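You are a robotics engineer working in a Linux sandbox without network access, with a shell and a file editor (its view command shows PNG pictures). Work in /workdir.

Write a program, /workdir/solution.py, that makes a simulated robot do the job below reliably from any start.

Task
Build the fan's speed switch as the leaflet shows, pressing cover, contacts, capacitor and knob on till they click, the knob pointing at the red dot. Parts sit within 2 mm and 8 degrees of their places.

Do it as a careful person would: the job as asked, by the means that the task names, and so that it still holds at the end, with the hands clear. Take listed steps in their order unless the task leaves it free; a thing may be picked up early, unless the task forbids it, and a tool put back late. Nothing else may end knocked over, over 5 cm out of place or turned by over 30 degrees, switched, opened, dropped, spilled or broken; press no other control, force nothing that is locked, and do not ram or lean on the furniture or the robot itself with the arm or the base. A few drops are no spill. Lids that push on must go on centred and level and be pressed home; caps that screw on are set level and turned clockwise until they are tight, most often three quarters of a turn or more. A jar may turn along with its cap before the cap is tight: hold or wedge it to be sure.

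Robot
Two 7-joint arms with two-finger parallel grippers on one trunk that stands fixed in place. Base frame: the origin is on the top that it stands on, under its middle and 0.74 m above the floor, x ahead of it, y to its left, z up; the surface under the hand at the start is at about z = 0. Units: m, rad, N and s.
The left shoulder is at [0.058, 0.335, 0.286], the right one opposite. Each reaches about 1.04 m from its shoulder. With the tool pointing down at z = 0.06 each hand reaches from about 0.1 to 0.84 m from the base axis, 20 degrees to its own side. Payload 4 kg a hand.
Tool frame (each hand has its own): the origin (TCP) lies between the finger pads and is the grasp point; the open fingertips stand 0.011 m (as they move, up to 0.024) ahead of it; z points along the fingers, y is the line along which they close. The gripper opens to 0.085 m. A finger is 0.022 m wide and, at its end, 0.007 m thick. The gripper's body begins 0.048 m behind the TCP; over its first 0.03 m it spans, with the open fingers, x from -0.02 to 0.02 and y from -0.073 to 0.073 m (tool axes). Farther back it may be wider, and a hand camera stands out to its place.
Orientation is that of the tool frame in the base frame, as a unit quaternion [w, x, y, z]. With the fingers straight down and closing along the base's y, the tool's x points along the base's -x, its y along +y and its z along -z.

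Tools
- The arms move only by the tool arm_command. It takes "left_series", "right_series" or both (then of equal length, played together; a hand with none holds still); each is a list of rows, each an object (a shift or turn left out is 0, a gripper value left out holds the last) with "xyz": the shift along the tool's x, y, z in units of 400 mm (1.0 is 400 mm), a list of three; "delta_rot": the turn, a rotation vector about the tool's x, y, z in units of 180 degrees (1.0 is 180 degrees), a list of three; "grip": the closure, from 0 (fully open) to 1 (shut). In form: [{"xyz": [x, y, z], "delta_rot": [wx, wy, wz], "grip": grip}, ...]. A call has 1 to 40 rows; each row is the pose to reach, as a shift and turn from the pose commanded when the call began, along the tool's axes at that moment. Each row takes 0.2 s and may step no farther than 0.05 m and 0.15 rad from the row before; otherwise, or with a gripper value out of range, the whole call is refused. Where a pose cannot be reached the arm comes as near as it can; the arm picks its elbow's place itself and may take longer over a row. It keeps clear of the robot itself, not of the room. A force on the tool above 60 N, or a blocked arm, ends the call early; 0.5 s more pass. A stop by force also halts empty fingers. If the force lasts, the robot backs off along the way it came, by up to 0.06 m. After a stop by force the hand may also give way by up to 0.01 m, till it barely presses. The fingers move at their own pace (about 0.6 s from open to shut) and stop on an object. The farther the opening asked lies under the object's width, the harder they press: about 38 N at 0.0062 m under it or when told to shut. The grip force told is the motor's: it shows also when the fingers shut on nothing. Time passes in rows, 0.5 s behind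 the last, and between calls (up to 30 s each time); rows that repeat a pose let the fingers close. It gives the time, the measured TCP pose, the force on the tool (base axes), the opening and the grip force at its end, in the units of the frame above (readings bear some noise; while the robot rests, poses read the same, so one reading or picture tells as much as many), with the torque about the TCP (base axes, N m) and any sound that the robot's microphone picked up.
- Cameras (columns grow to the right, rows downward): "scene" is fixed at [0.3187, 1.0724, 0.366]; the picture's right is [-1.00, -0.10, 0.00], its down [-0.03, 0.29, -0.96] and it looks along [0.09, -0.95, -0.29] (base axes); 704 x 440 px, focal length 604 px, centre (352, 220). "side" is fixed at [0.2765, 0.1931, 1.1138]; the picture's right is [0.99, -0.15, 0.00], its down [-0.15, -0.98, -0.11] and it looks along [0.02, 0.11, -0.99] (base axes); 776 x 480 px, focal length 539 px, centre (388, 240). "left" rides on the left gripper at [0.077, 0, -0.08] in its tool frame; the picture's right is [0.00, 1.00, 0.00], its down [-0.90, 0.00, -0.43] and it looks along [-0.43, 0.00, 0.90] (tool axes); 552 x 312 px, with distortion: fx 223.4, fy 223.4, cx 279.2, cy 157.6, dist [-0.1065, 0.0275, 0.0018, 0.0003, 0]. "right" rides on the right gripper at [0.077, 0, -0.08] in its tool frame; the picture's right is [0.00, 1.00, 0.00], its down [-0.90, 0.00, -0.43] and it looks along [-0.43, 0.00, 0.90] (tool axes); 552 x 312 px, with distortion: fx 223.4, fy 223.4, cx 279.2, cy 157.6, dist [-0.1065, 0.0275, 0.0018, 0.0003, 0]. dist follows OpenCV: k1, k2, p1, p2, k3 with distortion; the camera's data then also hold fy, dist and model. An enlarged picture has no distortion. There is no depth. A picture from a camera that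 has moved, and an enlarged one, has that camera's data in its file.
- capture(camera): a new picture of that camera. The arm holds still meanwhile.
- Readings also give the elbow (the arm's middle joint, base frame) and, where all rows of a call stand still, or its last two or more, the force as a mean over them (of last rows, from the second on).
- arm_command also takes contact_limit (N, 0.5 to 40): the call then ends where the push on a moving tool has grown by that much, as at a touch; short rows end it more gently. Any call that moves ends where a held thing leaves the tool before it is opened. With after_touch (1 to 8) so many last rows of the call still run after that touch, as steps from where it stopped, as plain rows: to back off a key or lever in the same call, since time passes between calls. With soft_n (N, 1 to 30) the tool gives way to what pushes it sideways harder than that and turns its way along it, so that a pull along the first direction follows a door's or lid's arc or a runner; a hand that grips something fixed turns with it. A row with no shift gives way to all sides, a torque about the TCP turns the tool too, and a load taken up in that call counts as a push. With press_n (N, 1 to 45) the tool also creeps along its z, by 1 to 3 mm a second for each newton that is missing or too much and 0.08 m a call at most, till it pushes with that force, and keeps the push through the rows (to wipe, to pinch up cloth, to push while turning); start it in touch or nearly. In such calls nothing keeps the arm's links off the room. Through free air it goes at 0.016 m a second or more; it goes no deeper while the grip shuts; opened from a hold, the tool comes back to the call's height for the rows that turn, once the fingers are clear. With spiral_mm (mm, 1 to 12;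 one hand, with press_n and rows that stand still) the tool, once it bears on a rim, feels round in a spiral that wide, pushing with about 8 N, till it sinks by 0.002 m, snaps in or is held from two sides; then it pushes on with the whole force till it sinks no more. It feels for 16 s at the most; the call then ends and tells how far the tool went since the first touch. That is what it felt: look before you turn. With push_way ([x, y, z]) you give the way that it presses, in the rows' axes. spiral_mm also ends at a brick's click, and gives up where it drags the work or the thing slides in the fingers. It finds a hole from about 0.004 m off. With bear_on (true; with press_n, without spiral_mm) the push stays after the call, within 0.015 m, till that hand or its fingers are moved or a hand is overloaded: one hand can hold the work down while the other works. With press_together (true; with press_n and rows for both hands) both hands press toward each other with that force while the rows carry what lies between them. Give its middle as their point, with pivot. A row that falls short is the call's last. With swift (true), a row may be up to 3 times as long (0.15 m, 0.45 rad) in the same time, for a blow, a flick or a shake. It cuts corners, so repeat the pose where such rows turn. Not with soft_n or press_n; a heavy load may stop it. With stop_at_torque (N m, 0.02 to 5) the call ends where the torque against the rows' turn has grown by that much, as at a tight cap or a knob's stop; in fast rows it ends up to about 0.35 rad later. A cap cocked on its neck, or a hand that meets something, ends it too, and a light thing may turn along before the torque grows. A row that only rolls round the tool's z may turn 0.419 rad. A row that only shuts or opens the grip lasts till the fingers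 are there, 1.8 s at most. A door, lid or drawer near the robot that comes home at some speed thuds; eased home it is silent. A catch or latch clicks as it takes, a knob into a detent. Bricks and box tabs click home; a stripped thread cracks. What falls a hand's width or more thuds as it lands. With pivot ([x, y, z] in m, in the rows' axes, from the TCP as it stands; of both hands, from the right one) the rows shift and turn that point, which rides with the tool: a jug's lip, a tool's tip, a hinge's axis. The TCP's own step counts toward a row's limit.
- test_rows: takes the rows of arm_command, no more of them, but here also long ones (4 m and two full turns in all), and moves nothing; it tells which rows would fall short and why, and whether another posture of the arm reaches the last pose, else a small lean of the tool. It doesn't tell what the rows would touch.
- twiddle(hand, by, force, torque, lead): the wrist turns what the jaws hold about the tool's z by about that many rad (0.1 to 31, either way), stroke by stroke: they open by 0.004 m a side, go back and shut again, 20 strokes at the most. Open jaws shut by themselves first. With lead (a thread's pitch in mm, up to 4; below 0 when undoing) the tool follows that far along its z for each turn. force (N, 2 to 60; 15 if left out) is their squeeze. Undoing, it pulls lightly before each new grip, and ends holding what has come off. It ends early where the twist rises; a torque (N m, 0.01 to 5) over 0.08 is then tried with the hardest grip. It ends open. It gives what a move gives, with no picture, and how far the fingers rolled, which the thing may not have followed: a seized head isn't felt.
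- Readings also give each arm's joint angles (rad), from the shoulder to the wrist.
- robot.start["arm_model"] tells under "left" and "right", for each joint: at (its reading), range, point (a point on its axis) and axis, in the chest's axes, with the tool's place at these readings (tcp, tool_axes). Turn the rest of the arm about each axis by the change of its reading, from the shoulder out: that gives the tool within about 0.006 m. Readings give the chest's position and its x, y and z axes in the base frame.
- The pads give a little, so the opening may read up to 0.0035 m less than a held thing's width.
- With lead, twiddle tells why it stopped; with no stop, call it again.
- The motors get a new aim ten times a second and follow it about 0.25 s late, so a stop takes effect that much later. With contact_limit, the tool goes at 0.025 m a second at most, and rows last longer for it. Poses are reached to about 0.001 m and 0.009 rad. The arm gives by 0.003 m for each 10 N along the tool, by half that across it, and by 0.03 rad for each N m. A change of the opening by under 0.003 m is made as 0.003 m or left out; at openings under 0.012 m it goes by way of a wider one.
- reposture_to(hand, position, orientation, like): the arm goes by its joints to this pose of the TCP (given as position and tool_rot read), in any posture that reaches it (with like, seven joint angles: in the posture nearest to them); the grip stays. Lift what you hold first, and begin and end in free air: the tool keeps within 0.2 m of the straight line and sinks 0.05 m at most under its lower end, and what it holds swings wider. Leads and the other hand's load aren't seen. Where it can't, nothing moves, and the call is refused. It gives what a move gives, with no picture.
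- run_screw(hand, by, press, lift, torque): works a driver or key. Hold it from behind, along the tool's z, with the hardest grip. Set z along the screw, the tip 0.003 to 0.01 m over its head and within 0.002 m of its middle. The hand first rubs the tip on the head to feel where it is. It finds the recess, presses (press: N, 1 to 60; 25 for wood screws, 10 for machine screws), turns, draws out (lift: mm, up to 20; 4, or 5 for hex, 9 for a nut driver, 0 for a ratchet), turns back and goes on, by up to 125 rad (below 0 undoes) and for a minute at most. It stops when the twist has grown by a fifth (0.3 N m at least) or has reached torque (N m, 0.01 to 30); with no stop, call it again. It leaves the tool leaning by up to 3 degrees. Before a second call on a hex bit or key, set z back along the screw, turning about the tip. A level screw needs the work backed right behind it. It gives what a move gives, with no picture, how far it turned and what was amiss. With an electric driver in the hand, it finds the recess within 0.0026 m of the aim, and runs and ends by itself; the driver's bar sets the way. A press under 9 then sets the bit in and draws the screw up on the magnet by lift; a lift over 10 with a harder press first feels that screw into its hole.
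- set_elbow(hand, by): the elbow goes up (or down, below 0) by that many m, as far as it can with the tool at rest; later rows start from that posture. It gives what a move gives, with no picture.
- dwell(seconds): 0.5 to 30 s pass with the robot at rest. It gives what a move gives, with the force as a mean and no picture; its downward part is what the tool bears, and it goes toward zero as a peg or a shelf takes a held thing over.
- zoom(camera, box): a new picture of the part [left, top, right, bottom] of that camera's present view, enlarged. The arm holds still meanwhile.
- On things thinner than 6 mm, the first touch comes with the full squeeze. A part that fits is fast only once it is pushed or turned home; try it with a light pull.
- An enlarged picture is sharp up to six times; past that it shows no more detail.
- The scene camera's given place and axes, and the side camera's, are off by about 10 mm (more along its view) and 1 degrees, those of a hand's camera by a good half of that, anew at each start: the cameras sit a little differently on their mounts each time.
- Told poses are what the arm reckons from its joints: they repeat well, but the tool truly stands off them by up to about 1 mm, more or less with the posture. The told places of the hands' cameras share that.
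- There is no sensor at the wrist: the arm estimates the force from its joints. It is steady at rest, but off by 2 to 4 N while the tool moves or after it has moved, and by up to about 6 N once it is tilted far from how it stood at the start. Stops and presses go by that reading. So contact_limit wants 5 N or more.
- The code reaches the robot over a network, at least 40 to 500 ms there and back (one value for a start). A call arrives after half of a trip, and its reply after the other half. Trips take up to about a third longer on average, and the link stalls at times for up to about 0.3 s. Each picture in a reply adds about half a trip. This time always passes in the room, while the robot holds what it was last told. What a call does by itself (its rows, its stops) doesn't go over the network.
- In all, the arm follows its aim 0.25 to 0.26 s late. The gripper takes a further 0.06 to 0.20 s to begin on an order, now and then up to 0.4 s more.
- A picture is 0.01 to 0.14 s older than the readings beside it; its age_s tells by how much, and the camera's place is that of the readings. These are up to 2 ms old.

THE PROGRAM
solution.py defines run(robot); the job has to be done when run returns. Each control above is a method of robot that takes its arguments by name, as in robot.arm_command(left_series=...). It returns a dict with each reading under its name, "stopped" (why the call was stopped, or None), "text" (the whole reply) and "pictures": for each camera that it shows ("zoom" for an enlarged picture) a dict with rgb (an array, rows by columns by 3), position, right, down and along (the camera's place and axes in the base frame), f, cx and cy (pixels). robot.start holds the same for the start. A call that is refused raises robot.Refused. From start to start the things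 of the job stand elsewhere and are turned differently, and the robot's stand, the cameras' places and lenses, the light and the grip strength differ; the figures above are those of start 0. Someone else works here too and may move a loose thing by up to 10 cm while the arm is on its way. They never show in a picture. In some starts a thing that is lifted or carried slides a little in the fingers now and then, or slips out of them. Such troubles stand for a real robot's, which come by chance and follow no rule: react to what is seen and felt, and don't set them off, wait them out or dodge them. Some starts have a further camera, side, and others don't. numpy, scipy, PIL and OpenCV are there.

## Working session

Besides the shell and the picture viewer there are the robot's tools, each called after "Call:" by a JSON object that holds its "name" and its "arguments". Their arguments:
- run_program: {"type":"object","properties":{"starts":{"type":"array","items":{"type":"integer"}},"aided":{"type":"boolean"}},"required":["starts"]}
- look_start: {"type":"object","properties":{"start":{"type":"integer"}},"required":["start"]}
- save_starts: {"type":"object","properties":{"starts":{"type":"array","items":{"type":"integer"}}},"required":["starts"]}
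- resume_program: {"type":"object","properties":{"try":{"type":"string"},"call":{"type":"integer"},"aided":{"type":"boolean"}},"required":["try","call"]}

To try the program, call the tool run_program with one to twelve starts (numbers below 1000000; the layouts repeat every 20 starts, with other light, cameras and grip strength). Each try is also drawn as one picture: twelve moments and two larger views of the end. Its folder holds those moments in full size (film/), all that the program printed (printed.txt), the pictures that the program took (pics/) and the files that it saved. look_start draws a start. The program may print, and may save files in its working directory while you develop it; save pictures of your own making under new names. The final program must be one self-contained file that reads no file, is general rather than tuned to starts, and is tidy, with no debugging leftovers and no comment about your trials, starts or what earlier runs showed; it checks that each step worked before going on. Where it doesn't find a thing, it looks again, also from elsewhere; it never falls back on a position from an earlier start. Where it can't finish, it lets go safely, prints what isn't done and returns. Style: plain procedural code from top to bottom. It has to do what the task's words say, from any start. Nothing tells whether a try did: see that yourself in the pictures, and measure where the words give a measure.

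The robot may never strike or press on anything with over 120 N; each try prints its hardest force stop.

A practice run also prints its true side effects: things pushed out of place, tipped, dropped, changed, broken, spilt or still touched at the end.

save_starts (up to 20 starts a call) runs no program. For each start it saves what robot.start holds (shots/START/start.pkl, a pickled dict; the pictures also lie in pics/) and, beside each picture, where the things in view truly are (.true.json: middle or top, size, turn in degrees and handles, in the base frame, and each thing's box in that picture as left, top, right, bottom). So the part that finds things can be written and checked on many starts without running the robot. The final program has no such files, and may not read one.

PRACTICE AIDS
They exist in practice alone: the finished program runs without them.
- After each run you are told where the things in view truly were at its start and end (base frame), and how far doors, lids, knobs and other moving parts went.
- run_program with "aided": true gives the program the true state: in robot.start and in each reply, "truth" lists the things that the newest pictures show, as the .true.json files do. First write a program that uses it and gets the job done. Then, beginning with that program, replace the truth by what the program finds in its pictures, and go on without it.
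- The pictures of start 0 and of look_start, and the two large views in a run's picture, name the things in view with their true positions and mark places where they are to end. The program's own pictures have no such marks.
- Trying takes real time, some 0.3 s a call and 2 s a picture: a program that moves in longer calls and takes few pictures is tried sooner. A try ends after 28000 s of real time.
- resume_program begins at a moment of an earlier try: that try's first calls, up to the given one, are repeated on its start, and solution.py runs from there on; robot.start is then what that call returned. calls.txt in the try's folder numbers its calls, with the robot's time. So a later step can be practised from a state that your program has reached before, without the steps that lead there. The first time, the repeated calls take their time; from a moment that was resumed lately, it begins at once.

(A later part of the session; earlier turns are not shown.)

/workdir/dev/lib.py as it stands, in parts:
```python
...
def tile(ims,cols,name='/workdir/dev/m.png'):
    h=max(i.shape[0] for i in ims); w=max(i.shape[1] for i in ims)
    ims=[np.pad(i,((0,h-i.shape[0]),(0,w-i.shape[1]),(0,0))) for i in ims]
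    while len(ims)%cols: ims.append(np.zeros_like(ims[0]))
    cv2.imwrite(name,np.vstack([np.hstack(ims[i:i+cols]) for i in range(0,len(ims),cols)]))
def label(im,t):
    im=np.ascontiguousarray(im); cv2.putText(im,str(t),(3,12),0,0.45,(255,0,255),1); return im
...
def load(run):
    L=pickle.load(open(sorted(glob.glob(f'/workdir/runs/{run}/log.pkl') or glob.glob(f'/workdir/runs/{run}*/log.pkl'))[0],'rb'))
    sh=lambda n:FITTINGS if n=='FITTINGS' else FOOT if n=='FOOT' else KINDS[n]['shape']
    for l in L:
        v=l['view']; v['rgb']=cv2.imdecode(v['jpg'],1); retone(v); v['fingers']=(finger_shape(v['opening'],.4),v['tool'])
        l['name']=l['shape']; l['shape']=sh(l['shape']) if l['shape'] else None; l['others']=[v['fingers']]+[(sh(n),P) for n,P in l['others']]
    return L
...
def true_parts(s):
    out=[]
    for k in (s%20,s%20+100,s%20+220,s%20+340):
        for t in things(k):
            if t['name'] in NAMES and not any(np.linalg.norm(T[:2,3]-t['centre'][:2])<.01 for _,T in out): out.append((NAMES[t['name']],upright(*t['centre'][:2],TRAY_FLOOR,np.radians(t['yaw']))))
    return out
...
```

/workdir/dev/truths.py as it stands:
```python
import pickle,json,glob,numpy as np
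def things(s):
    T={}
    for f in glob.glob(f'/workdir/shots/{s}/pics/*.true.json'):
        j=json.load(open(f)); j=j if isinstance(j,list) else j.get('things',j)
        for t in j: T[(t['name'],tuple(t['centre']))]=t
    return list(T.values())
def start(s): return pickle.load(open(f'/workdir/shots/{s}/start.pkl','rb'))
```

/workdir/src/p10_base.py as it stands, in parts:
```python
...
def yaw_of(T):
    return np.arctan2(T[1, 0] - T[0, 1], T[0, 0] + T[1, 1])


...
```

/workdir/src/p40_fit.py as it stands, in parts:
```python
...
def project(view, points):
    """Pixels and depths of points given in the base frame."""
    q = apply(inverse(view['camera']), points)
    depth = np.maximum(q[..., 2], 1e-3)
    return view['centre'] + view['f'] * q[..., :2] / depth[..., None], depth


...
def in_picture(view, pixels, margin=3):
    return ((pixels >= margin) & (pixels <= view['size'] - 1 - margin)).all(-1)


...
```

```bash
cd /workdir; cat src/p85_pick.py src/p90_fit.py src/p95_run.py
```

```text
# ---------------------------------------------------------------- picking a part up

def tips_at(height, heading, pitch, gap):
    """The tool with the lowest edge of its fingertips at a height over the origin, pitched about the closing line."""
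    R = turn((0, 0, heading)) @ DOWN @ turn((0, pitch, 0))
    return pose((height + 7 * MM * abs(np.sin(pitch))) * UP - finger_reach(gap) * R[:, 2], R)


def points_of(things):
    shares = np.linspace(0, 1, 10)[:, None, None]
    return np.concatenate([np.zeros((0, 3))] + [
        apply(T, (1 - shares) * shape['edges'][:, 0] + shares * shape['edges'][:, 1]).reshape(-1, 3) for shape, T in things])


def finger_room(T, gap, points):
    """How far the fingers at this gap stay from the points; below zero if they are in their way."""
    x, y, z = apply(inverse(T), points).T
    up = finger_reach(gap) - z
    back = gap / 2 + np.interp(up, np.array([3, 8, 26, 70]) * MM, np.array([6.6, 13.7, 13.8, 29]) * MM)
    return np.max([abs(x) - 11 * MM, gap / 2 - abs(y), abs(y) - back, -up], 0).min(initial=0.1)


def ways_to(poses, cost, **details):
    """For each arm that may reach these poses, an option with the details and its cost."""
    cost += sum(map(near_leaflet, poses)) / (2 * MM)
    return [dict(details, hand=hand, poses=poses,
                 cost=cost + 4 * (hand != now['hand']) + 0.3 * sum(abs(wrist_roll(hand, T)) for T in poses))
            for hand in HANDS if has_room(hand) and all(within_reach(hand, T) for T in poses)]


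def choose(options, purpose):
    """The cheapest option that an arm can carry out. That arm takes over."""
    options = sorted(options, key=lambda option: option['cost'])
    for batch in (options[:6], options[6:24], options[24::3]):
        for option in sorted(batch, key=lambda option: option['hand'] != batch[0]['hand']):
            take_over(option['hand'])
            if reachable(option['hand'], *option['poses']):
                return option
    raise Trouble('no arm can reach to %s' % purpose)


def grip_options(part, step, tried):
    """The ways to take a part from where it lies to its place."""
    kind, goal = KINDS[part['kind']], now['foot'] @ seat_of(step)
    built = [(FITTINGS, now['foot']), *placed_things(now['foot'])]
    near = [thing(known) for known in now['loose'] if known is not part] + built
    near, built = [points[np.linalg.norm(points - T[:3, 3], axis=1) < 0.08]
                   for points, T in ((points_of(near), part['pose']), (points_of(built), goal))]
    width, options = kind['width'] * MM, []
    for yaw in (0,) if kind['period'] else ALL_ROUND:
        for heading in kind['grips']:
            for pitch in PITCHES:
                grip = tips_at(kind['tip'] * MM, heading, pitch, width)
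                start, end = nudged(part['pose'], (0, 0, 0, 0, 0, yaw)) @ grip, goal @ grip
                gap = max((width + 12 * MM, width + 6 * MM), key=lambda gap: min(finger_room(start, gap, near), 2 * MM))
                rooms = np.array([finger_room(start, gap, near), finger_room(end, width + step['release'] * MM, built)])
                cost = (12 * abs(pitch) + 3 * np.maximum(2 - rooms / MM, 0).sum()
                        + sum(4 * max(0.0, start[:3, 0] @ old[:3, 0]) for old in tried))
                options += ways_to([start, end], cost, yaw=yaw, grip=grip, gap=gap)
    return options


def holds(hand):
    """Whether the fingers are still held apart by the part."""
    return abs(opening(hand) - KINDS[now['held']['kind']]['width'] * MM) < 1.6 * MM


def pick_up(part, step, tried):
    """Takes the part in the fingers, and notes how it sits there."""
    option = choose(grip_options(part, step, tried), 'take the %s to its place' % part['kind'])
    hand, grip = option['hand'], option['grip']
    part['pose'] = nudged(part['pose'], (0, 0, 0, 0, 0, option['yaw']))
    travel(hand, option['poses'][0], option['gap'])
    forget(part)
    now['unseen'].insert(0, part['pose'][:3, 3])
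    sight_part(hand, part, 5 * MM)
    start = part['pose'] @ grip
    if feel_down(hand, start, 10):
        tried.append(start)
        raise Trouble('the fingers met something on their way down to the %s' % part['kind'])
    sight_part(hand, part, 2.5 * MM)
    offset = (inverse(tool_pose(hand)) @ part['pose'] - inverse(grip))[:3, 3]
    set_fingers(hand, 0, touching=True)
    now['held'] = dict(kind=part['kind'], hold=shifted(inverse(grip), offset * (1, 0, 1)), source=part['pose'])
    if not holds(hand):
        tried.append(start)
        now['held'] = None
        set_fingers(hand, option['gap'], touching=True)
        raise Trouble('the fingers did not get hold of the %s' % part['kind'])
    now['unseen'].pop(0)


def let_go(hand, by):
    now['held'] = None
    set_fingers(hand, opening(hand) + by, touching=True)
    lift_clear(hand)


def put_back(hand):
    """Sets the held part down where it was taken from."""
    source = now['held']['source'] @ inverse(now['held']['hold'])
    travel(hand, source)
    feel_down(hand, source, 8)
    now['unseen'].insert(0, source[:3, 3])
    let_go(hand, 8 * MM)


# ---------------------------------------------------------------- setting a part in

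def sight_held(hand):
    """Measures how the part sits in the fingers. Its depth is kept from the grip, unless it has clearly slid."""
    held, kind = now['held'], now['held']['kind']
    shape, axes = KINDS[kind]['shape'], abs(held['hold'][:3, :3].T)
    view = look_at(hand, corners_of(kind, tool_pose(hand) @ held['hold']), 6 * MM)
    tool, fingers = view['tool'], [view['fingers']]
    T, quality = locate(view, shape, [tool @ held['hold']], grid(0.5 * MM * tool[:3, 0], 0.5 * MM * tool[:3, 1], 0.5 * MM), 0.5 * MM,
                        np.r_[axes @ (0.5 * MM, 0.5 * MM, 0.05 * MM), axes @ (0.02, 0.003, 0.02)], fingers)
    pad = pose((0, 0, finger_reach(opening(hand)) - 5 * MM))
    guesses = [tool @ nudged(pad, (0, 0, 0, 0, pitch, 0)) @ inverse(pad) @ held['hold'] for pitch in np.arange(-10, 11) * 0.04]
    slid, better = locate(view, shape, guesses, grid(5 * MM * tool[:3, 0], 8 * MM * tool[:3, 2], 0.7 * MM), 0.7 * MM,
                          np.r_[axes @ (1 * MM, 0.5 * MM, 1 * MM), axes @ (0.02, 0.03, 0.02)], fingers)
    (before, depth), (after, _) = [project(view, corners_of(kind, P)) for P in (tool @ held['hold'], slid)]
    if (np.linalg.norm(after - before, axis=1) * depth / view['f']).mean() > 1.3 * MM and better > quality + 0.06:
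        T, quality = slid, better
    if quality < 0.4:
        raise Trouble('the %s is not to be made out in the fingers' % kind)
    held['hold'] = inverse(tool) @ T


def sight_foot(hand, step, span):
    """Measures the foot round the step's place. Tells whether it still stands about where it did."""
    margin = (25 + 0.6 * max(KINDS[step['kind']]['size'])) * MM
    view = look_at(hand, apply(now['foot'], np.array([step['place'], (0, 0, DECK)]) * MM), margin)
    T, quality = locate(view, FITTINGS, [now['foot']], grid((span, 0, 0), (0, span, 0), 0.6 * MM), 0.6 * MM,
                        (2 * MM, 2 * MM, 1 * MM, 0.002, 0.002, 0.01),
                        [view['fingers'], *held_things(hand), *placed_things(now['foot'])])
    if quality > 0.5:
        now['foot'] = upright(*T[:3, 3], yaw_of(T))
    return quality > 0.5


def tool_for(step, height):
    """The tool's pose that brings the held part to a height (mm) over its place."""
    return raised(now['foot'] @ seat_of(step), height * MM) @ inverse(now['held']['hold'])


def is_guided(hand, step):
    return now['snapped'] or tool_pose(hand)[2, 3] < tool_for(step, step['guided'])[2, 3]


def hover(hand, step):
    """Carries the held part to just over its guide, and measures both there."""
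    for _ in range(3):
        travel(hand, tool_for(step, step['entry'] + 12))
        if sight_foot(hand, step, 4 * MM):
            if feel_down(hand, tool_for(step, step['entry'] + 5), 10):
                lift_clear(hand)
                sight_held(hand)
                continue
            sight_held(hand)
            if sight_foot(hand, step, 2 * MM):
                return
        find_foot(hand)
    raise Trouble('the %s could not be brought over its place' % step['kind'])


def set_in(hand, step):
    """Lowers the held part onto its place, feeling for it if it catches on the rim, and lets go."""
    hover(hand, step)
    feel_down(hand, tool_for(step, 0.3), 10, 2.5 * MM)
    if not is_guided(hand, step):
        press(hand, 12, -UP, spiral_mm=2.5)
    if not is_guided(hand, step):
        raise Trouble('the %s does not go in' % step['kind'])
    let_go(hand, step['release'] * MM)


def sits_right(hand, step, height):
    """Whether a picture from where the hand stands shows the part in its place, at most a height (mm) over it."""
    seat, kind = now['foot'] @ seat_of(step), step['kind']
    view = look_at(hand, corners_of(kind, seat), 8 * MM)
    others = [view['fingers'], (FITTINGS, now['foot']), *placed_things(now['foot'], but=step)]
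    guesses = [raised(seat, z * MM) for z in np.arange(0, height + 0.1, 0.7)]
    T, quality = locate(view, KINDS[kind]['shape'], guesses, np.zeros((1, 3)), 0.5 * MM,
                        (0.1 * MM, 0.1 * MM, 1 * MM, 0.02, 0.02, 0.05), others)
    error = abs(difference(seat, T))
    return quality > 0.45 and error[:2].max() < 1.5 * MM and error[2] < (height + 2) * MM and error[3:].max() < 0.12


def is_in_place(step, height):
    """Whether the part is seen in its place, from where the hand stands or else from two other sides."""
    hand, headings = now['hand'], []
    while not sits_right(hand, step, height):
        if len(headings) == 2:
            return False
        headings.append(heading_of(now['aim'][hand]))
        go_over(hand, apply(now['foot'], seat_of(step)[:3, 3]), 0.12, FULL_OPENING, headings)
        if not sight_foot(hand, step, 4 * MM):
            find_foot(hand)
            sight_foot(hand, step, 4 * MM)
    return True


def thumbs_on(step, heading, pitch):
    """The tool with its fingertips on the middle of the part's top, in the foot's axes."""
    T = tips_at(KINDS[step['kind']]['size'][2] * MM, heading, pitch, step['thumbs'] * MM)
    return seat_of(step) @ shifted(T, 7 * MM * np.sign(T[2, 0].round(2)) * T[:3, 0] * (1, 1, 0))


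def press_home(step):
    """Presses on the part's top with the fingertips, harder and harder, till it snaps in. False if no part is there."""
    options = []
    for heading in FRONT_AND_BACK if step['thumbs'] else FRONT_AND_BACK + SIDES:
        for pitch in PITCHES if heading in FRONT_AND_BACK else (0,):
            T = now['foot'] @ thumbs_on(step, heading, pitch)
            options += ways_to([T], 60 * abs(pitch) + effort(now['hand'], now['aim'][now['hand']], T),
                               thumbs=thumbs_on(step, heading, pitch))
    option = choose(options, 'press the %s home' % step['kind'])
    hand = option['hand']
    travel(hand, now['foot'] @ option['thumbs'], step['thumbs'] * MM)
    if not sight_foot(hand, step, 4 * MM):
        find_foot(hand)
        raise Trouble('the foot is not where it was')
    if not feel_down(hand, raised(now['foot'] @ option['thumbs'], -8 * MM), 7, 3.5 * MM):
        return False
    for force in (16, 26, 36, 45):
        if not now['snapped']:
            press(hand, force, -give(hand))
    if not now['snapped']:
        send(hand, [shifted(now['aim'][hand], -give(hand) * (55 - load(hand)))] * 4, touching=True)
    lift_clear(hand)
    if not now['snapped']:
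        raise Trouble('the %s does not snap in' % step['kind'])
    return True


# ---------------------------------------------------------------- the job

def clear_hand():
    """Lifts the working hand, and puts back what it still holds. What it has lost is looked for under it."""
    hand = now['hand']
    for action in (lift_clear, put_back):
        if now['held'] and not holds(hand):
            now['held'] = None
            now['unseen'].insert(0, tool_pose(hand)[:3, 3])
        if now['held'] or action is lift_clear:
            action(hand)


def do_step(step):
    """Fetches the step's part, sets it in and presses it home; where something goes wrong, looks and tries anew."""
    kind, snaps = step['kind'], 'thumbs' in step
    tried, standing, now['snapped'] = [], False, False
    for _ in range(7):
        try:
            clear_hand()
            if not standing:
                pick_up(find_part(kind), step, tried)
                set_in(now['hand'], step)
                standing = True
            if snaps and now['snapped']:
                return
            if is_in_place(step, step['guided'] if snaps else 0) and (not snaps or press_home(step)):
                return
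            standing = False
            now['unseen'].insert(0, apply(now['foot'], seat_of(step)[:3, 3]))
            raise Trouble('the %s is not in its place' % kind)
        except Trouble as trouble:
            print('Trying again: %s.' % trouble)
    raise Trouble('the %s could not be fitted' % kind)


def parts_amiss():
    """Looks the finished switch over, from a height that leaves the hand clear of it. Names what doesn't sit right."""
    hand = now['hand']
    go_over(hand, now['foot'][:3, 3], 0.15, FULL_OPENING)
    sight_foot(hand, STEPS[-1], 4 * MM)
    return [step['kind'] for step in STEPS if step['kind'] not in ('latch bar', 'spring') and not is_in_place(step, 0)]


def withdraw():
    """Leaves the work with empty fingers. What can't be put back is set down under the hand."""
    hand = now['hand']
    try:
        clear_hand()
    except Trouble:
        if now['held']:
            feel_down(hand, raised(now['aim'][hand], hanging(hand) - now['aim'][hand][2, 3]), 8)
            let_go(hand, 8 * MM)


def run(robot):
    begin(robot)
    try:
        set_out(robot)
        for step in STEPS[len(now['placed']):]:
            do_step(step)
            now['placed'].append(step)
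        amiss = parts_amiss()
        print('Not seen in place at the end: %s.' % ', '.join(amiss) if amiss else 'The speed switch is built.')
    except Trouble as trouble:
        missing = [step['kind'] for step in STEPS if step not in now['placed']]
        print('Stopped: %s. Not done: %s.' % (trouble, ', '.join(missing) or 'the last look'))
        if now['hand']:
            withdraw()
```

```bash
cd /workdir; cat dev/debug.py dev/b.sh dev/tr.sh dev/res.sh dev/lib.py dev/show.py dev/sub.py dev/outs.py; ls dev; ls runs | tail -30; du -sh runs; df -h /workdir; nproc
```

```text
# ======== development logging
import pickle, time as _time, traceback
LOG=[]
def log(*a):
    with open('trace.txt','a') as f: print(*a,file=f)
np.set_printoptions(suppress=True,linewidth=220,precision=3)
def mm(v): return np.round(np.asarray(v)*1e3,1)
def keep(view,shape=None,T=None,q=0,others=(),tag='',**k):
    v={a:b for a,b in view.items() if a not in('tones','rgb','fingers')}; v['jpg']=cv2.imencode('.webp',view['rgb'],[cv2.IMWRITE_WEBP_QUALITY,96])[1]; v['opening']=opening(now['hand']) if now.get('hand') else 0
    name=lambda s:next((n for n,K in KINDS.items() if K['shape'] is s),'FITTINGS' if s is FITTINGS else 'FOOT' if s is FOOT else None)
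    LOG.append(dict(view=v,shape=(name(shape) or 'FOOT') if shape is not None else None,T=T,q=q,others=[(name(s),P) for s,P in others if name(s)],tag=tag,truth=now.get('truth'),**k)); return len(LOG)-1
def caller(n=2):
    import sys
    return sys._getframe(n).f_code.co_name
_send=send
def send(hand,poses,gap=None,touching=False,**o):
    s=_send(hand,poses,gap,touching,**o); r=now['reading']; o.pop('push_way',0)
    log('    send',hand[0],caller(3),len(poses),'' if gap is None else 'gap %.4f'%gap,o or '','to',mm(poses[-1][:3,3]),'err',mm(tool_pose(hand)[:3,3]-poses[-1][:3,3]),'F',r[hand+'_ft_force'],'op',r[hand+'_opening'],'el',np.round(r[hand+'_elbow'],2),'%.2f'%elbow_aside(hand),'q7',r[hand+'_joint angles'][6],[l[:170] for l in r['text'].split('\n') if not l.startswith(('left','right','chest','time'))] or '','t',r['time'])
    return s
_locate=locate
def locate(view,shape,guesses,shifts,step,spread,others=(),**k):
    t=_time.time(); T,q=_locate(view,shape,guesses,shifts,step,spread,others,**k)
    if caller() not in QUIET:
        i=keep(view,shape,T,q,others,caller(),guess=guesses[0]); log('  locate#%d'%i,caller(),LOG[i]['shape'],'q %.2f'%q,'d',mm(difference(guesses[0],T)),'%.1fs'%(_time.time()-t))
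    return T,q
QUIET=('parts_in','fit_patch')
_mosaic=mosaic
def mosaic(hand,centre,half):
    v=_mosaic(hand,centre,half); log('  mosaic#%d'%keep(v,tag='mosaic',foot=now['foot'],bench=now['bench'],placed=list(now['placed'])),mm(centre)); return v
_solve=solve_mount
def solve_mount(hand,s):
    r=_solve(hand,s); log('  mount',hand,len(s),'rms %.2f'%r,mm(difference(CAMERA_MOUNT,now['mount'][hand])),'foot',mm(now['foot'][:3,3]),round(np.degrees(yaw_of(now['foot'])),2)); return r
_reach=reachable
def reachable(hand,*g):
    r=_reach(hand,*g)
    if not r: log('  unreachable',hand,caller(),[(np.round(T[:3,3]*1e3).astype(int).tolist(),round(np.degrees(heading_of(T))),np.round(lean_of(T),2).tolist()) for T in g],now.get('why','')[28:125])
    return r
_parts_in=parts_in
def parts_in(view):
    t=_time.time(); r=_parts_in(view); log('  parts',[(p['kind'],mm(p['pose'][:3,3]).tolist(),round(np.degrees(yaw_of(p['pose']))),round(float(p['score']),2)) for p in r],'%.1fs'%(_time.time()-t))
    log('  odd truth',[(t['name'],t['centre'],t['foot_top_z'],t['yaw'],t['tilt']) for t in now.get('truth') or [] if t['tilt']>3 and 'leaf' not in t['name']]); return r
_choose=choose
def choose(*a):
    t=_time.time(); o=_choose(*a); log('  choose',caller(),o['hand'],'cost %.1f gap %.0f'%(o['cost'],o.get('gap',0)*1e3),'lean',np.round(lean_of(o['poses'][0]),2),'rolls',np.round([wrist_roll(o['hand'],T) for T in o['poses']],2),'%.1fs'%(_time.time()-t)); return o
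_do=do_step
def do_step(step):
    log('=====',len(now['placed']),step['kind'],'t',now['reading']['time'],'call',CALLS[0])
    pickle.dump({k:({a:b for a,b in v.items() if a!='pictures'} if k=='reading' else v) for k,v in now.items() if k!='robot'},open('state%d.pkl'%len(now['placed']),'wb'))
    return _do(step)
CALLS=[0]
RESUME=None
_begin,_set_out=begin,set_out
def begin(robot):
    if not RESUME: return _begin(robot)
    now.clear(); now.update(pickle.load(open(RESUME,'rb')),robot=robot)
def set_out(robot):
    if not RESUME: _set_out(robot)
_dot=find_red_dot
def find_red_dot(s):
    a=_dot(s); log('  dot %.1f'%np.degrees(a)); return a
_out=is_guided
def is_guided(hand,step):
    h=_out(hand,step); log('  out',mm(difference(now['foot']@seat_of(step),tool_pose(hand)@now['held']['hold'])),h,now['snapped']); return h
def true_of(kind,near):
    c=[t for t in now.get('truth') or [] if kind.split()[0] in t['name']]
    return min(c,key=lambda t:np.linalg.norm(t['centre']-near)) if c else None
_held=sight_held
def sight_held(hand):
    H=now['held']['hold']; kind=now['held']['kind']
    try: _held(hand)
    finally:
        c=apply(tool_pose(hand)@H,(0,0,KINDS[kind]['size'][2]/2*MM)); t=true_of(kind,c)
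        log('  hold',mm(now['held']['hold'][:3,3]-H[:3,3]),mm(turn_of(now['held']['hold']@inverse(H))),*(('TRUE',mm(tool_pose(hand)[:3,:3].T@(t['centre']-c)),t['tilt']) if t else ()))
_sits=sits_right
def sits_right(hand,step,h):
    r=_sits(hand,step,h); S=now['foot']@seat_of(step); t=true_of(step['kind'],S[:3,3]); log('  sits',r,*(('TRUE',mm(S[:3,:3].T@(t['centre']-S[:3,3])),t['foot_top_z'],t['tilt']) if t else ())); return r
class Spy:
    def __init__(s,r): s.r=r; s.start=r.start; s.Refused=r.Refused
    def __getattr__(s,n):
        f=getattr(s.r,n)
        def g(**k):
            CALLS[0]+=1
            try: x=f(**k)
            except s.r.Refused as e: log('  REFUSED',n,e); raise
            if n=='test_rows': now['why']=x['text'][:170]
            if n in('reposture_to','set_elbow'): log('  ',n,k.get('by',''),x[k['hand']+'_joint angles'],x[k['hand']+'_elbow'],x['stopped'],x['time'])
            if 'truth' in x and n in('zoom','capture'): now['truth']=x['truth']
            if n in('zoom','capture','test_rows') and 'heard' in x['text']: log('  HEARD in',n,[l for l in x['text'].split('\n') if 'heard' in l])
            return x
        return g
_Trouble=Trouble
class Trouble(_Trouble):
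    def __init__(s,*a): super().__init__(*a); log('!!! TROUBLE',caller(),*a)
_run=run
def run(robot):
    t=_time.time()
    try: _run(Spy(robot))
    except Exception: log(traceback.format_exc()); raise
    finally:
        pickle.dump(LOG,open('log.pkl','wb')); log('real %.0f s'%(_time.time()-t))
#!/bin/bash
cd /workdir; cat src/p*.py $@ dev/debug.py > solution.py; python -c "import ast;ast.parse(open('solution.py').read())"
#!/bin/bash
# tr.sh run [from] [to] : compact trace
f=$(ls -d /workdir/runs/$1*/ | head -1)trace.txt
if [ -n "$2" ]; then awk -v a="===== $2 " -v b="===== ${3:-$(($2+1))} " 'index($0,a)==1{p=1} index($0,b)==1{p=0} p' $f; else cat $f; fi | sed -E 's/ el \[[^]]*\] [0-9.]+ q7 [-0-9.]+//; s/ +/ /g; s/\[ /[/g; s/ \]/]/g; s/stopped in row ([0-9]+) \([a-z]+ hand\): the force on the tool changed by as much[^]]*/TOUCH row \1/; s/\{.contact_limit.: ([0-9]+)\}/cl\1/'
#!/bin/bash
# res.sh rundir step : build for resume, print call
cd /workdir; dev/b.sh; echo "RESUME='/workdir/runs/$1/state$2.pkl'" >> solution.py; grep "===== $2 " runs/$1/trace.txt
import glob,pickle,sys,time
sys.path.insert(0,'/workdir/dev')
for _f in sorted(glob.glob('/workdir/src/p*.py')): exec(compile(open(_f).read(),_f,'exec'))
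from truths import things,start
np.set_printoptions(precision=3,suppress=True,linewidth=200)
def draw(view,shape,T,others=(),k=1,img=None,col=(0,255,255),count=600):
    if img is None: img=cv2.resize(view['rgb'][...,::-1],None,fx=k,fy=k,interpolation=cv2.INTER_CUBIC)
    pts=edge_points(view,shape,T,others,count)
    for u in project(view,apply(T,pts['at']))[0]:
        cv2.circle(img,tuple(np.round(((u+.5)*k-.5)*16).astype(int)),9,col,-1,cv2.LINE_AA,4)
    return img
def tile(ims,cols,name='/workdir/dev/m.png'):
    h=max(i.shape[0] for i in ims); w=max(i.shape[1] for i in ims)
    ims=[np.pad(i,((0,h-i.shape[0]),(0,w-i.shape[1]),(0,0))) for i in ims]
    while len(ims)%cols: ims.append(np.zeros_like(ims[0]))
    cv2.imwrite(name,np.vstack([np.hstack(ims[i:i+cols]) for i in range(0,len(ims),cols)]))
def label(im,t):
    im=np.ascontiguousarray(im); cv2.putText(im,str(t),(3,12),0,0.45,(255,0,255),1); return im
def retone(v):
    v['tones']=cv2.GaussianBlur(v['rgb'].astype(np.float32),(0,0),0.7); return v
def load(run):
    L=pickle.load(open(sorted(glob.glob(f'/workdir/runs/{run}/log.pkl') or glob.glob(f'/workdir/runs/{run}*/log.pkl'))[0],'rb'))
    sh=lambda n:FITTINGS if n=='FITTINGS' else FOOT if n=='FOOT' else KINDS[n]['shape']
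    for l in L:
        v=l['view']; v['rgb']=cv2.imdecode(v['jpg'],1); retone(v); v['fingers']=(finger_shape(v['opening'],.4),v['tool'])
        l['name']=l['shape']; l['shape']=sh(l['shape']) if l['shape'] else None; l['others']=[v['fingers']]+[(sh(n),P) for n,P in l['others']]
    return L
NAMES={'blue switch key':'blue key','red switch key':'red key','white switch key':'white key','yellow switch key':'yellow key','capacitor':'capacitor','contact block':'contact','key spring':'spring','latch bar':'latch bar','switch cover':'cover','timer knob':'knob'}
def true_parts(s):
    out=[]
    for k in (s%20,s%20+100,s%20+220,s%20+340):
        for t in things(k):
            if t['name'] in NAMES and not any(np.linalg.norm(T[:2,3]-t['centre'][:2])<.01 for _,T in out): out.append((NAMES[t['name']],upright(*t['centre'][:2],TRAY_FLOOR,np.radians(t['yaw']))))
    return out
def mosaics(pat='01[46]_*'):
    import os
    for d in sorted(glob.glob('/workdir/runs/'+pat)):
        run=os.path.basename(d)
        for i,l in enumerate(load(run)):
            if l['tag']=='mosaic': yield run,i,l
exec(open('/workdir/dev/lib.py').read())
# show.py cols scale run:idx,idx ... [raw]
cols=int(sys.argv[1]); k=float(sys.argv[2]); raw='raw' in sys.argv; ims=[]
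for a in sys.argv[3:]:
    if a=='raw': continue
    run,idx=a.split(':'); L=load(run)
    idx=[i for i,l in enumerate(L) if l['tag']==idx] if idx[0].isalpha() else eval('['+idx+']')
    for i in idx:
        l=L[i]; im=draw(l['view'],l['shape'],l['T'],l['others'],k=k) if l['shape'] is not None and not raw else cv2.resize(l['view']['rgb'][...,::-1],None,fx=k,fy=k,interpolation=cv2.INTER_AREA if k<1 else cv2.INTER_CUBIC)
        ims.append(label(im,f"{run}:{i} {l['tag']} {l['q']:.2f}"))
tile(ims,cols)
def sub(f,a,b):
    f='/workdir/src/'+f if not f.startswith('/') else f
    s=open(f).read(); assert s.count(a)==1,(f,a,s.count(a)); open(f,'w').write(s.replace(a,b))
def between(f,a,b,new):
    f='/workdir/src/'+f if not f.startswith('/') else f
    s=open(f).read(); i=s.index(a); j=s.index(b,i) if b else len(s); open(f,'w').write(s[:i]+new+s[j:])
import sys,re,glob,numpy as np
for f in sorted(sum([glob.glob('/workdir/runs/'+a+'*/trace.txt') for a in sys.argv[1:]],[])):
    row=[]
    for blk in open(f).read().split('===== ')[1:]:
        o=re.findall(r'  out \[([^\]]*)\]',blk); h=re.findall(r'  hold \[([^\]]*)\]',blk)
        p=re.findall(r'sight_held [a-z ]+ q ([0-9.]+) d \[([^\]]*)\]',blk)
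        if not o: continue
        v=np.array(o[-1].split(),float); d=np.array(p[-1][1].split(),float)[3:5]; d=d[abs(d).argmax()]
        row.append('%s%s(%+.1f,%+.1f|%+.1f,%+.0f)'%(blk.split()[1][:3],'*' if 'spiral' in blk else ' ',v[0],v[1],float(h[-1].split()[0]),abs(d)-400))
    print(f.split('/')[-2][-7:]); print('  ',' '.join(row[:5])); print('  ',' '.join(row[5:10])); print('  ',' '.join(row[10:]))
__pycache__
b.sh
b1.sh
boot.py
bx.sh
cal0.npy
cal1.npy
debug.py
exp.py
exp_head.py
fit_finger.py
fit_foot.py
fit_foot2.py
fit_key.py
fit_parts.py
footfit.pkl
geo.py
kin_test.py
lib.py
logm.py
m.png
m2.png
mont.py
outs.py
ov.py
res.sh
scenes0.png
scenes1.png
show.py
stage1.py
stage2.py
sub.py
t_find.py
t_reach.py
t_sits.py
tint.py
tr.sh
truths.py
x_lib0.py
xl.py
014_start21
014_start34
014_start42
014_start49
014_start59
014_start63
014_start78
014_start88
015_start21
016_start19
016_start21
016_start342
016_start78
017_start20
018_start39
019_start22
020_start39
020_start41
021_start40
021_start43
021_start54
021_start58
021_start61
022_start58
023_start45
023_start47
023_start64
023_start74
023_start79
023_start81
1.3G	runs
Filesystem      Size  Used Avail Use% Mounted on
/dev/vda        252G  3.0G   79G   4% /
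2
```

```bash
cd /workdir; dev/tr.sh 023_start47 0 1 | cut -c1-260; ls runs/023_start47 runs/023_start47/film | head -40
```

```text
===== 0 latch bar t 33.7 call 25
 send l go_over 8 gap 0.0850 to [587.3 308. 170.] err [0.3 1.1 -0.2] F [-1.3, -1.0, 1.0] op 0.0851 t 37.0
 send l go_over 4 to [522.3 383. 170.] err [-0.1 -0.5 -0.8] F [-0.3, 0.1, 1.1] op 0.0851 t 39.4
 mosaic#5 [552.3 383. 4.2]
 parts [('blue key', [562.6, 405.0, 4.2], 43, 0.81), ('red key', [530.4, 375.2, 4.2], 44, 0.81), ('yellow key', [498.2, 345.5, 4.2], 42, 0.79), ('spring', [488.4, 421.1, 4.2], 0, 0.76), ('spring', [456.0, 391.2, 4.2], 0, 0.76), ('spring', [520.7, 450.9, 4.2], 
 odd truth []
 choose pick_up left cost 1.0 gap 14 lean [-0. -0.] rolls [0.75 1.2] 4.7s
 send l pick_up 10 gap 0.0144 to [544.5 363.9 145.4] err [0.1 -0.1 -0.] F [-0.9, 1.2, 1.1] op 0.014 t 49.3
 send l pick_up 10 gap 0.0144 to [566.7 345.1 121.4] err [0.6 0.3 0.5] F [-1.8, 2.5, 0.9] op 0.014 t 52.0
 set_elbow 0.09999999999999998 [0.166, 0.663, 0.321, 1.574, -0.244, 0.942, 0.527] [0.3181, 0.2929, 0.6159] None 53.3
 send l pick_up 9 gap 0.0144 to [586.3 328.4 100.] err [-0.8 -0.4 -0.8] F [-1.3, 0.1, 1.5] op 0.014 t 55.8
 set_elbow 0.09999999999999998 [0.106, 0.721, 0.18, 1.515, -0.152, 0.92, -0.625] [0.3381, 0.306, 0.6011] None 57.6
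 locate#6 sight_part latch bar q 0.59 d [-6.2 0.1 -0. 0. -0. -2.8] 0.1s
 send l pick_up 18 cl10 to [590.9 332.5 34.5] err [0.2 0.5 0.1] F [-2.7, 0.0, 3.3] op 0.014 t 62.2
 locate#7 sight_part latch bar q 0.66 d [-3. -0.2 -0. 0. -0. -0.5] 0.1s
 send l pick_up 2 gap 0.0000 to [590.9 332.5 34.5] err [0.3 0.3 0.5] F [-2.5, 1.4, 3.3] op 0.0024 t 63.9
 send l hover 13 to [381.7 216.8 105.6] err [-0.6 -0.2 0.6] F [0.7, 1.1, -1.4] op 0.0024 t 67.3
 locate#8 sight_foot FITTINGS q 0.77 d [0.5 0.1 -0.3 0. 0. 0.1] 0.1s
 send l hover 12 cl10 to [381.4 216.4 63.1] err [0.6 0. -0.5] F [1.6, -1.1, 2.2] op 0.0024 t 70.8
 locate#9 sight_held latch bar q 0.63 d [-0.9 0. -0. 5.7 -0.3 -5.8] 0.0s
 locate#10 sight_held latch bar q 0.75 d [-7.1 -0.2 -0.6 1.4 361.6 -7.1] 0.1s
 hold [1.8 -0.2 3.5] [-2.8 -38.4 6.6] TRUE [3.4 0.1 0.2] 0
 locate#11 sight_foot FITTINGS q 0.74 d [0.2 -0. -0.2 -0.1 0. -0.1] 0.1s
 send l set_in 6 cl10 to [379.5 213.7 57.5] err [0.4 -0.1 -0.7] F [-1.5, 0.2, 0.8] op 0.0024 t 73.5
 out [-0.1 0.3 -0.4 -2. -1. -5.] True False
 out [-0.1 0.3 -0.4 -2. -1. -5.] True False
 send l let_go 2 gap 0.0084 to [379.5 213.7 57.5] err [0.5 -0.2 -0.7] F [-1.4, -1.1, 0.5] op 0.008 t 74.6
 send l lift_clear 6 to [379.5 213.7 100.] err [0.5 0.5 -0.6] F [-2.2, 1.7, -0.8] op 0.008 t 76.5
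 locate#12 sits_right latch bar q 0.70 d [-0. 0. 0. -7.7 -11.8 0.2] 0.0s
 sits True TRUE [-1.1 0.3 10.5] [0.024, 0.044] 2
runs/023_start47:
calls.txt
film
film.png
log.pkl
pics
printed.txt
solution.py
state0.pkl
state1.pkl
state10.pkl
state11.pkl
state12.pkl
state13.pkl
state14.pkl
state2.pkl
state3.pkl
state4.pkl
state5.pkl
state6.pkl
state7.pkl
state8.pkl
state9.pkl
trace.txt

runs/023_start47/film:
00_0s.png
01_25s.png
02_52s.png
03_77s.png
04_103s.png
05_132s.png
06_178s.png
07_224s.png
08_278s.png
09_344s.png
10_428s.png
11_521s.png
```

View /workdir/start0/pics/000_side.png

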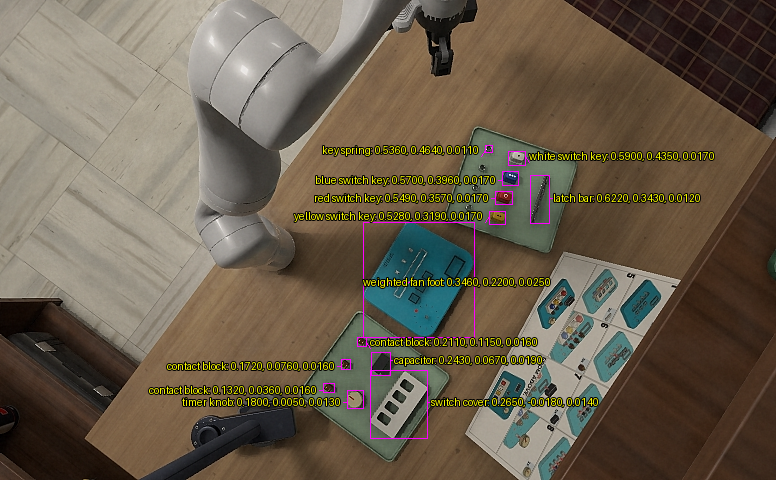

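```bash
cd /workdir; python dev/show.py 3 1 023_start47:6,7,9,10,12 023_start74:6,7,9,12
```

```text
(no output)
```

View /workdir/dev/m.png

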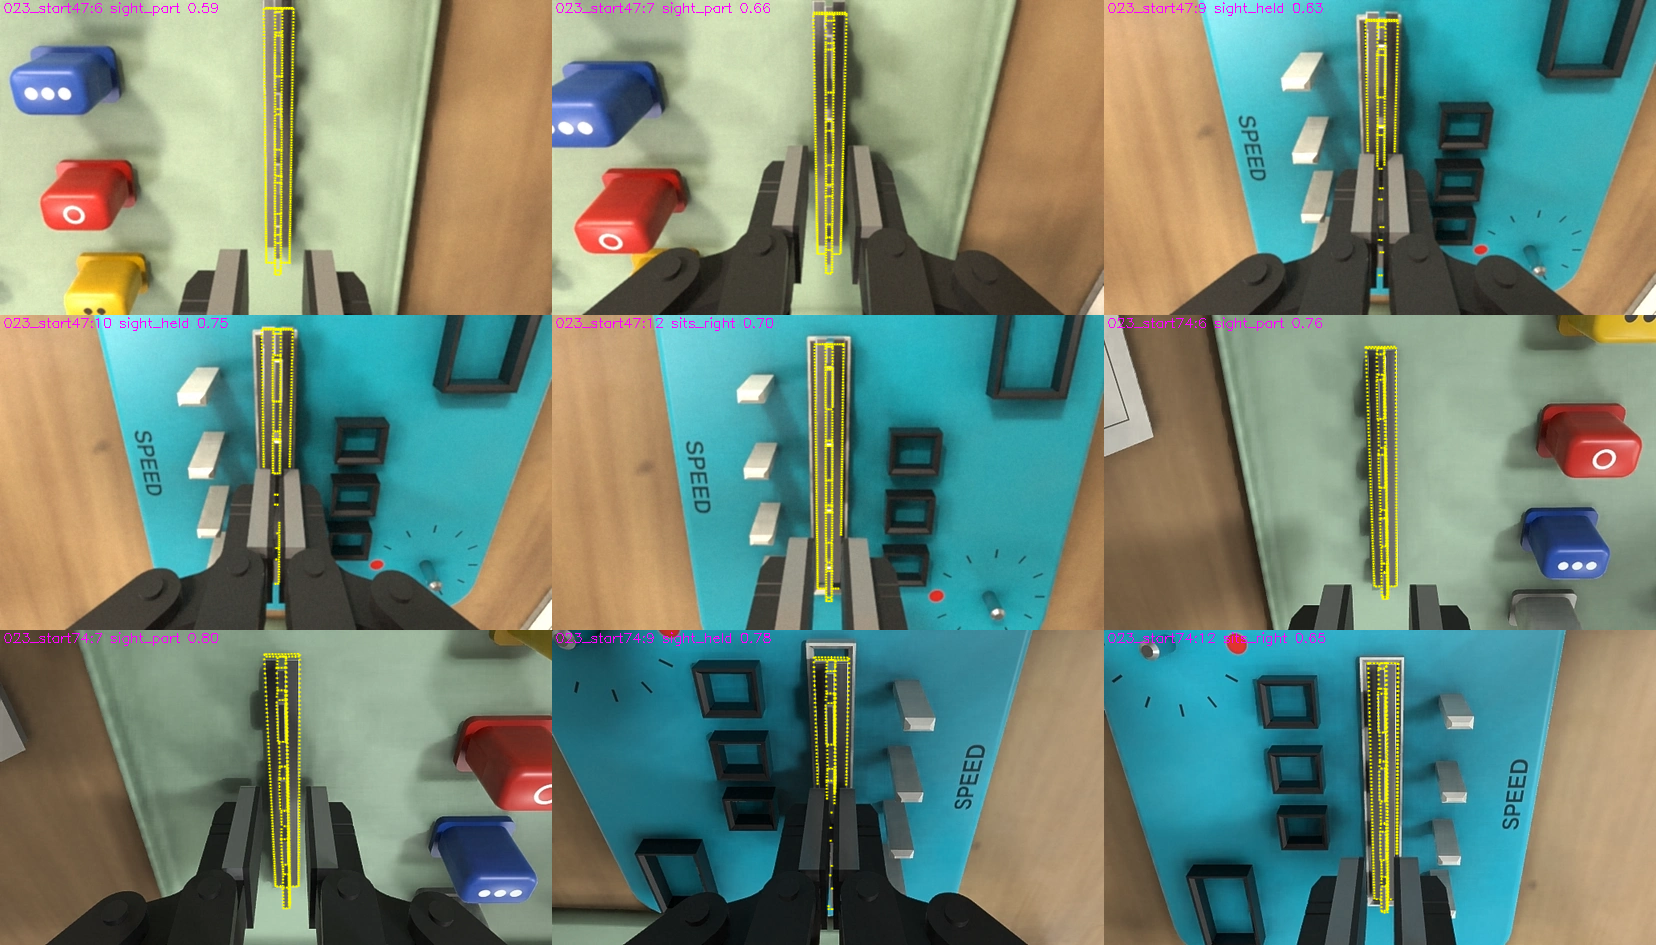

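```bash
cd /workdir; cat > /tmp/v.py <<'E'
exec(open('/workdir/dev/lib.py').read())
ims=[]
for run in ['023_start47','023_start74','023_start45','023_start64','023_start79','023_start81']:
    L=load(run)
    for l in L:
        if l['tag']=='mosaic':
            v=l['view']; t=[T for k,T in true_parts(int(run.split('start')[1])) if k=='latch bar'][0]
            u=project(v,t[:3,3]+[0,0,.006])[0]
            if in_picture(v,u,60):
                a=np.degrees(yaw_of(t))
                M=cv2.getRotationMatrix2D(tuple(map(float,u)),90-a,2.5); M[:,2]+=np.array([400,110])-u
                ims.append(label(cv2.warpAffine(v['rgb'][...,::-1],M,(800,220),flags=cv2.INTER_CUBIC),run)); break
tile(ims,2)
E
python /tmp/v.py
```

```text
(no output)
```

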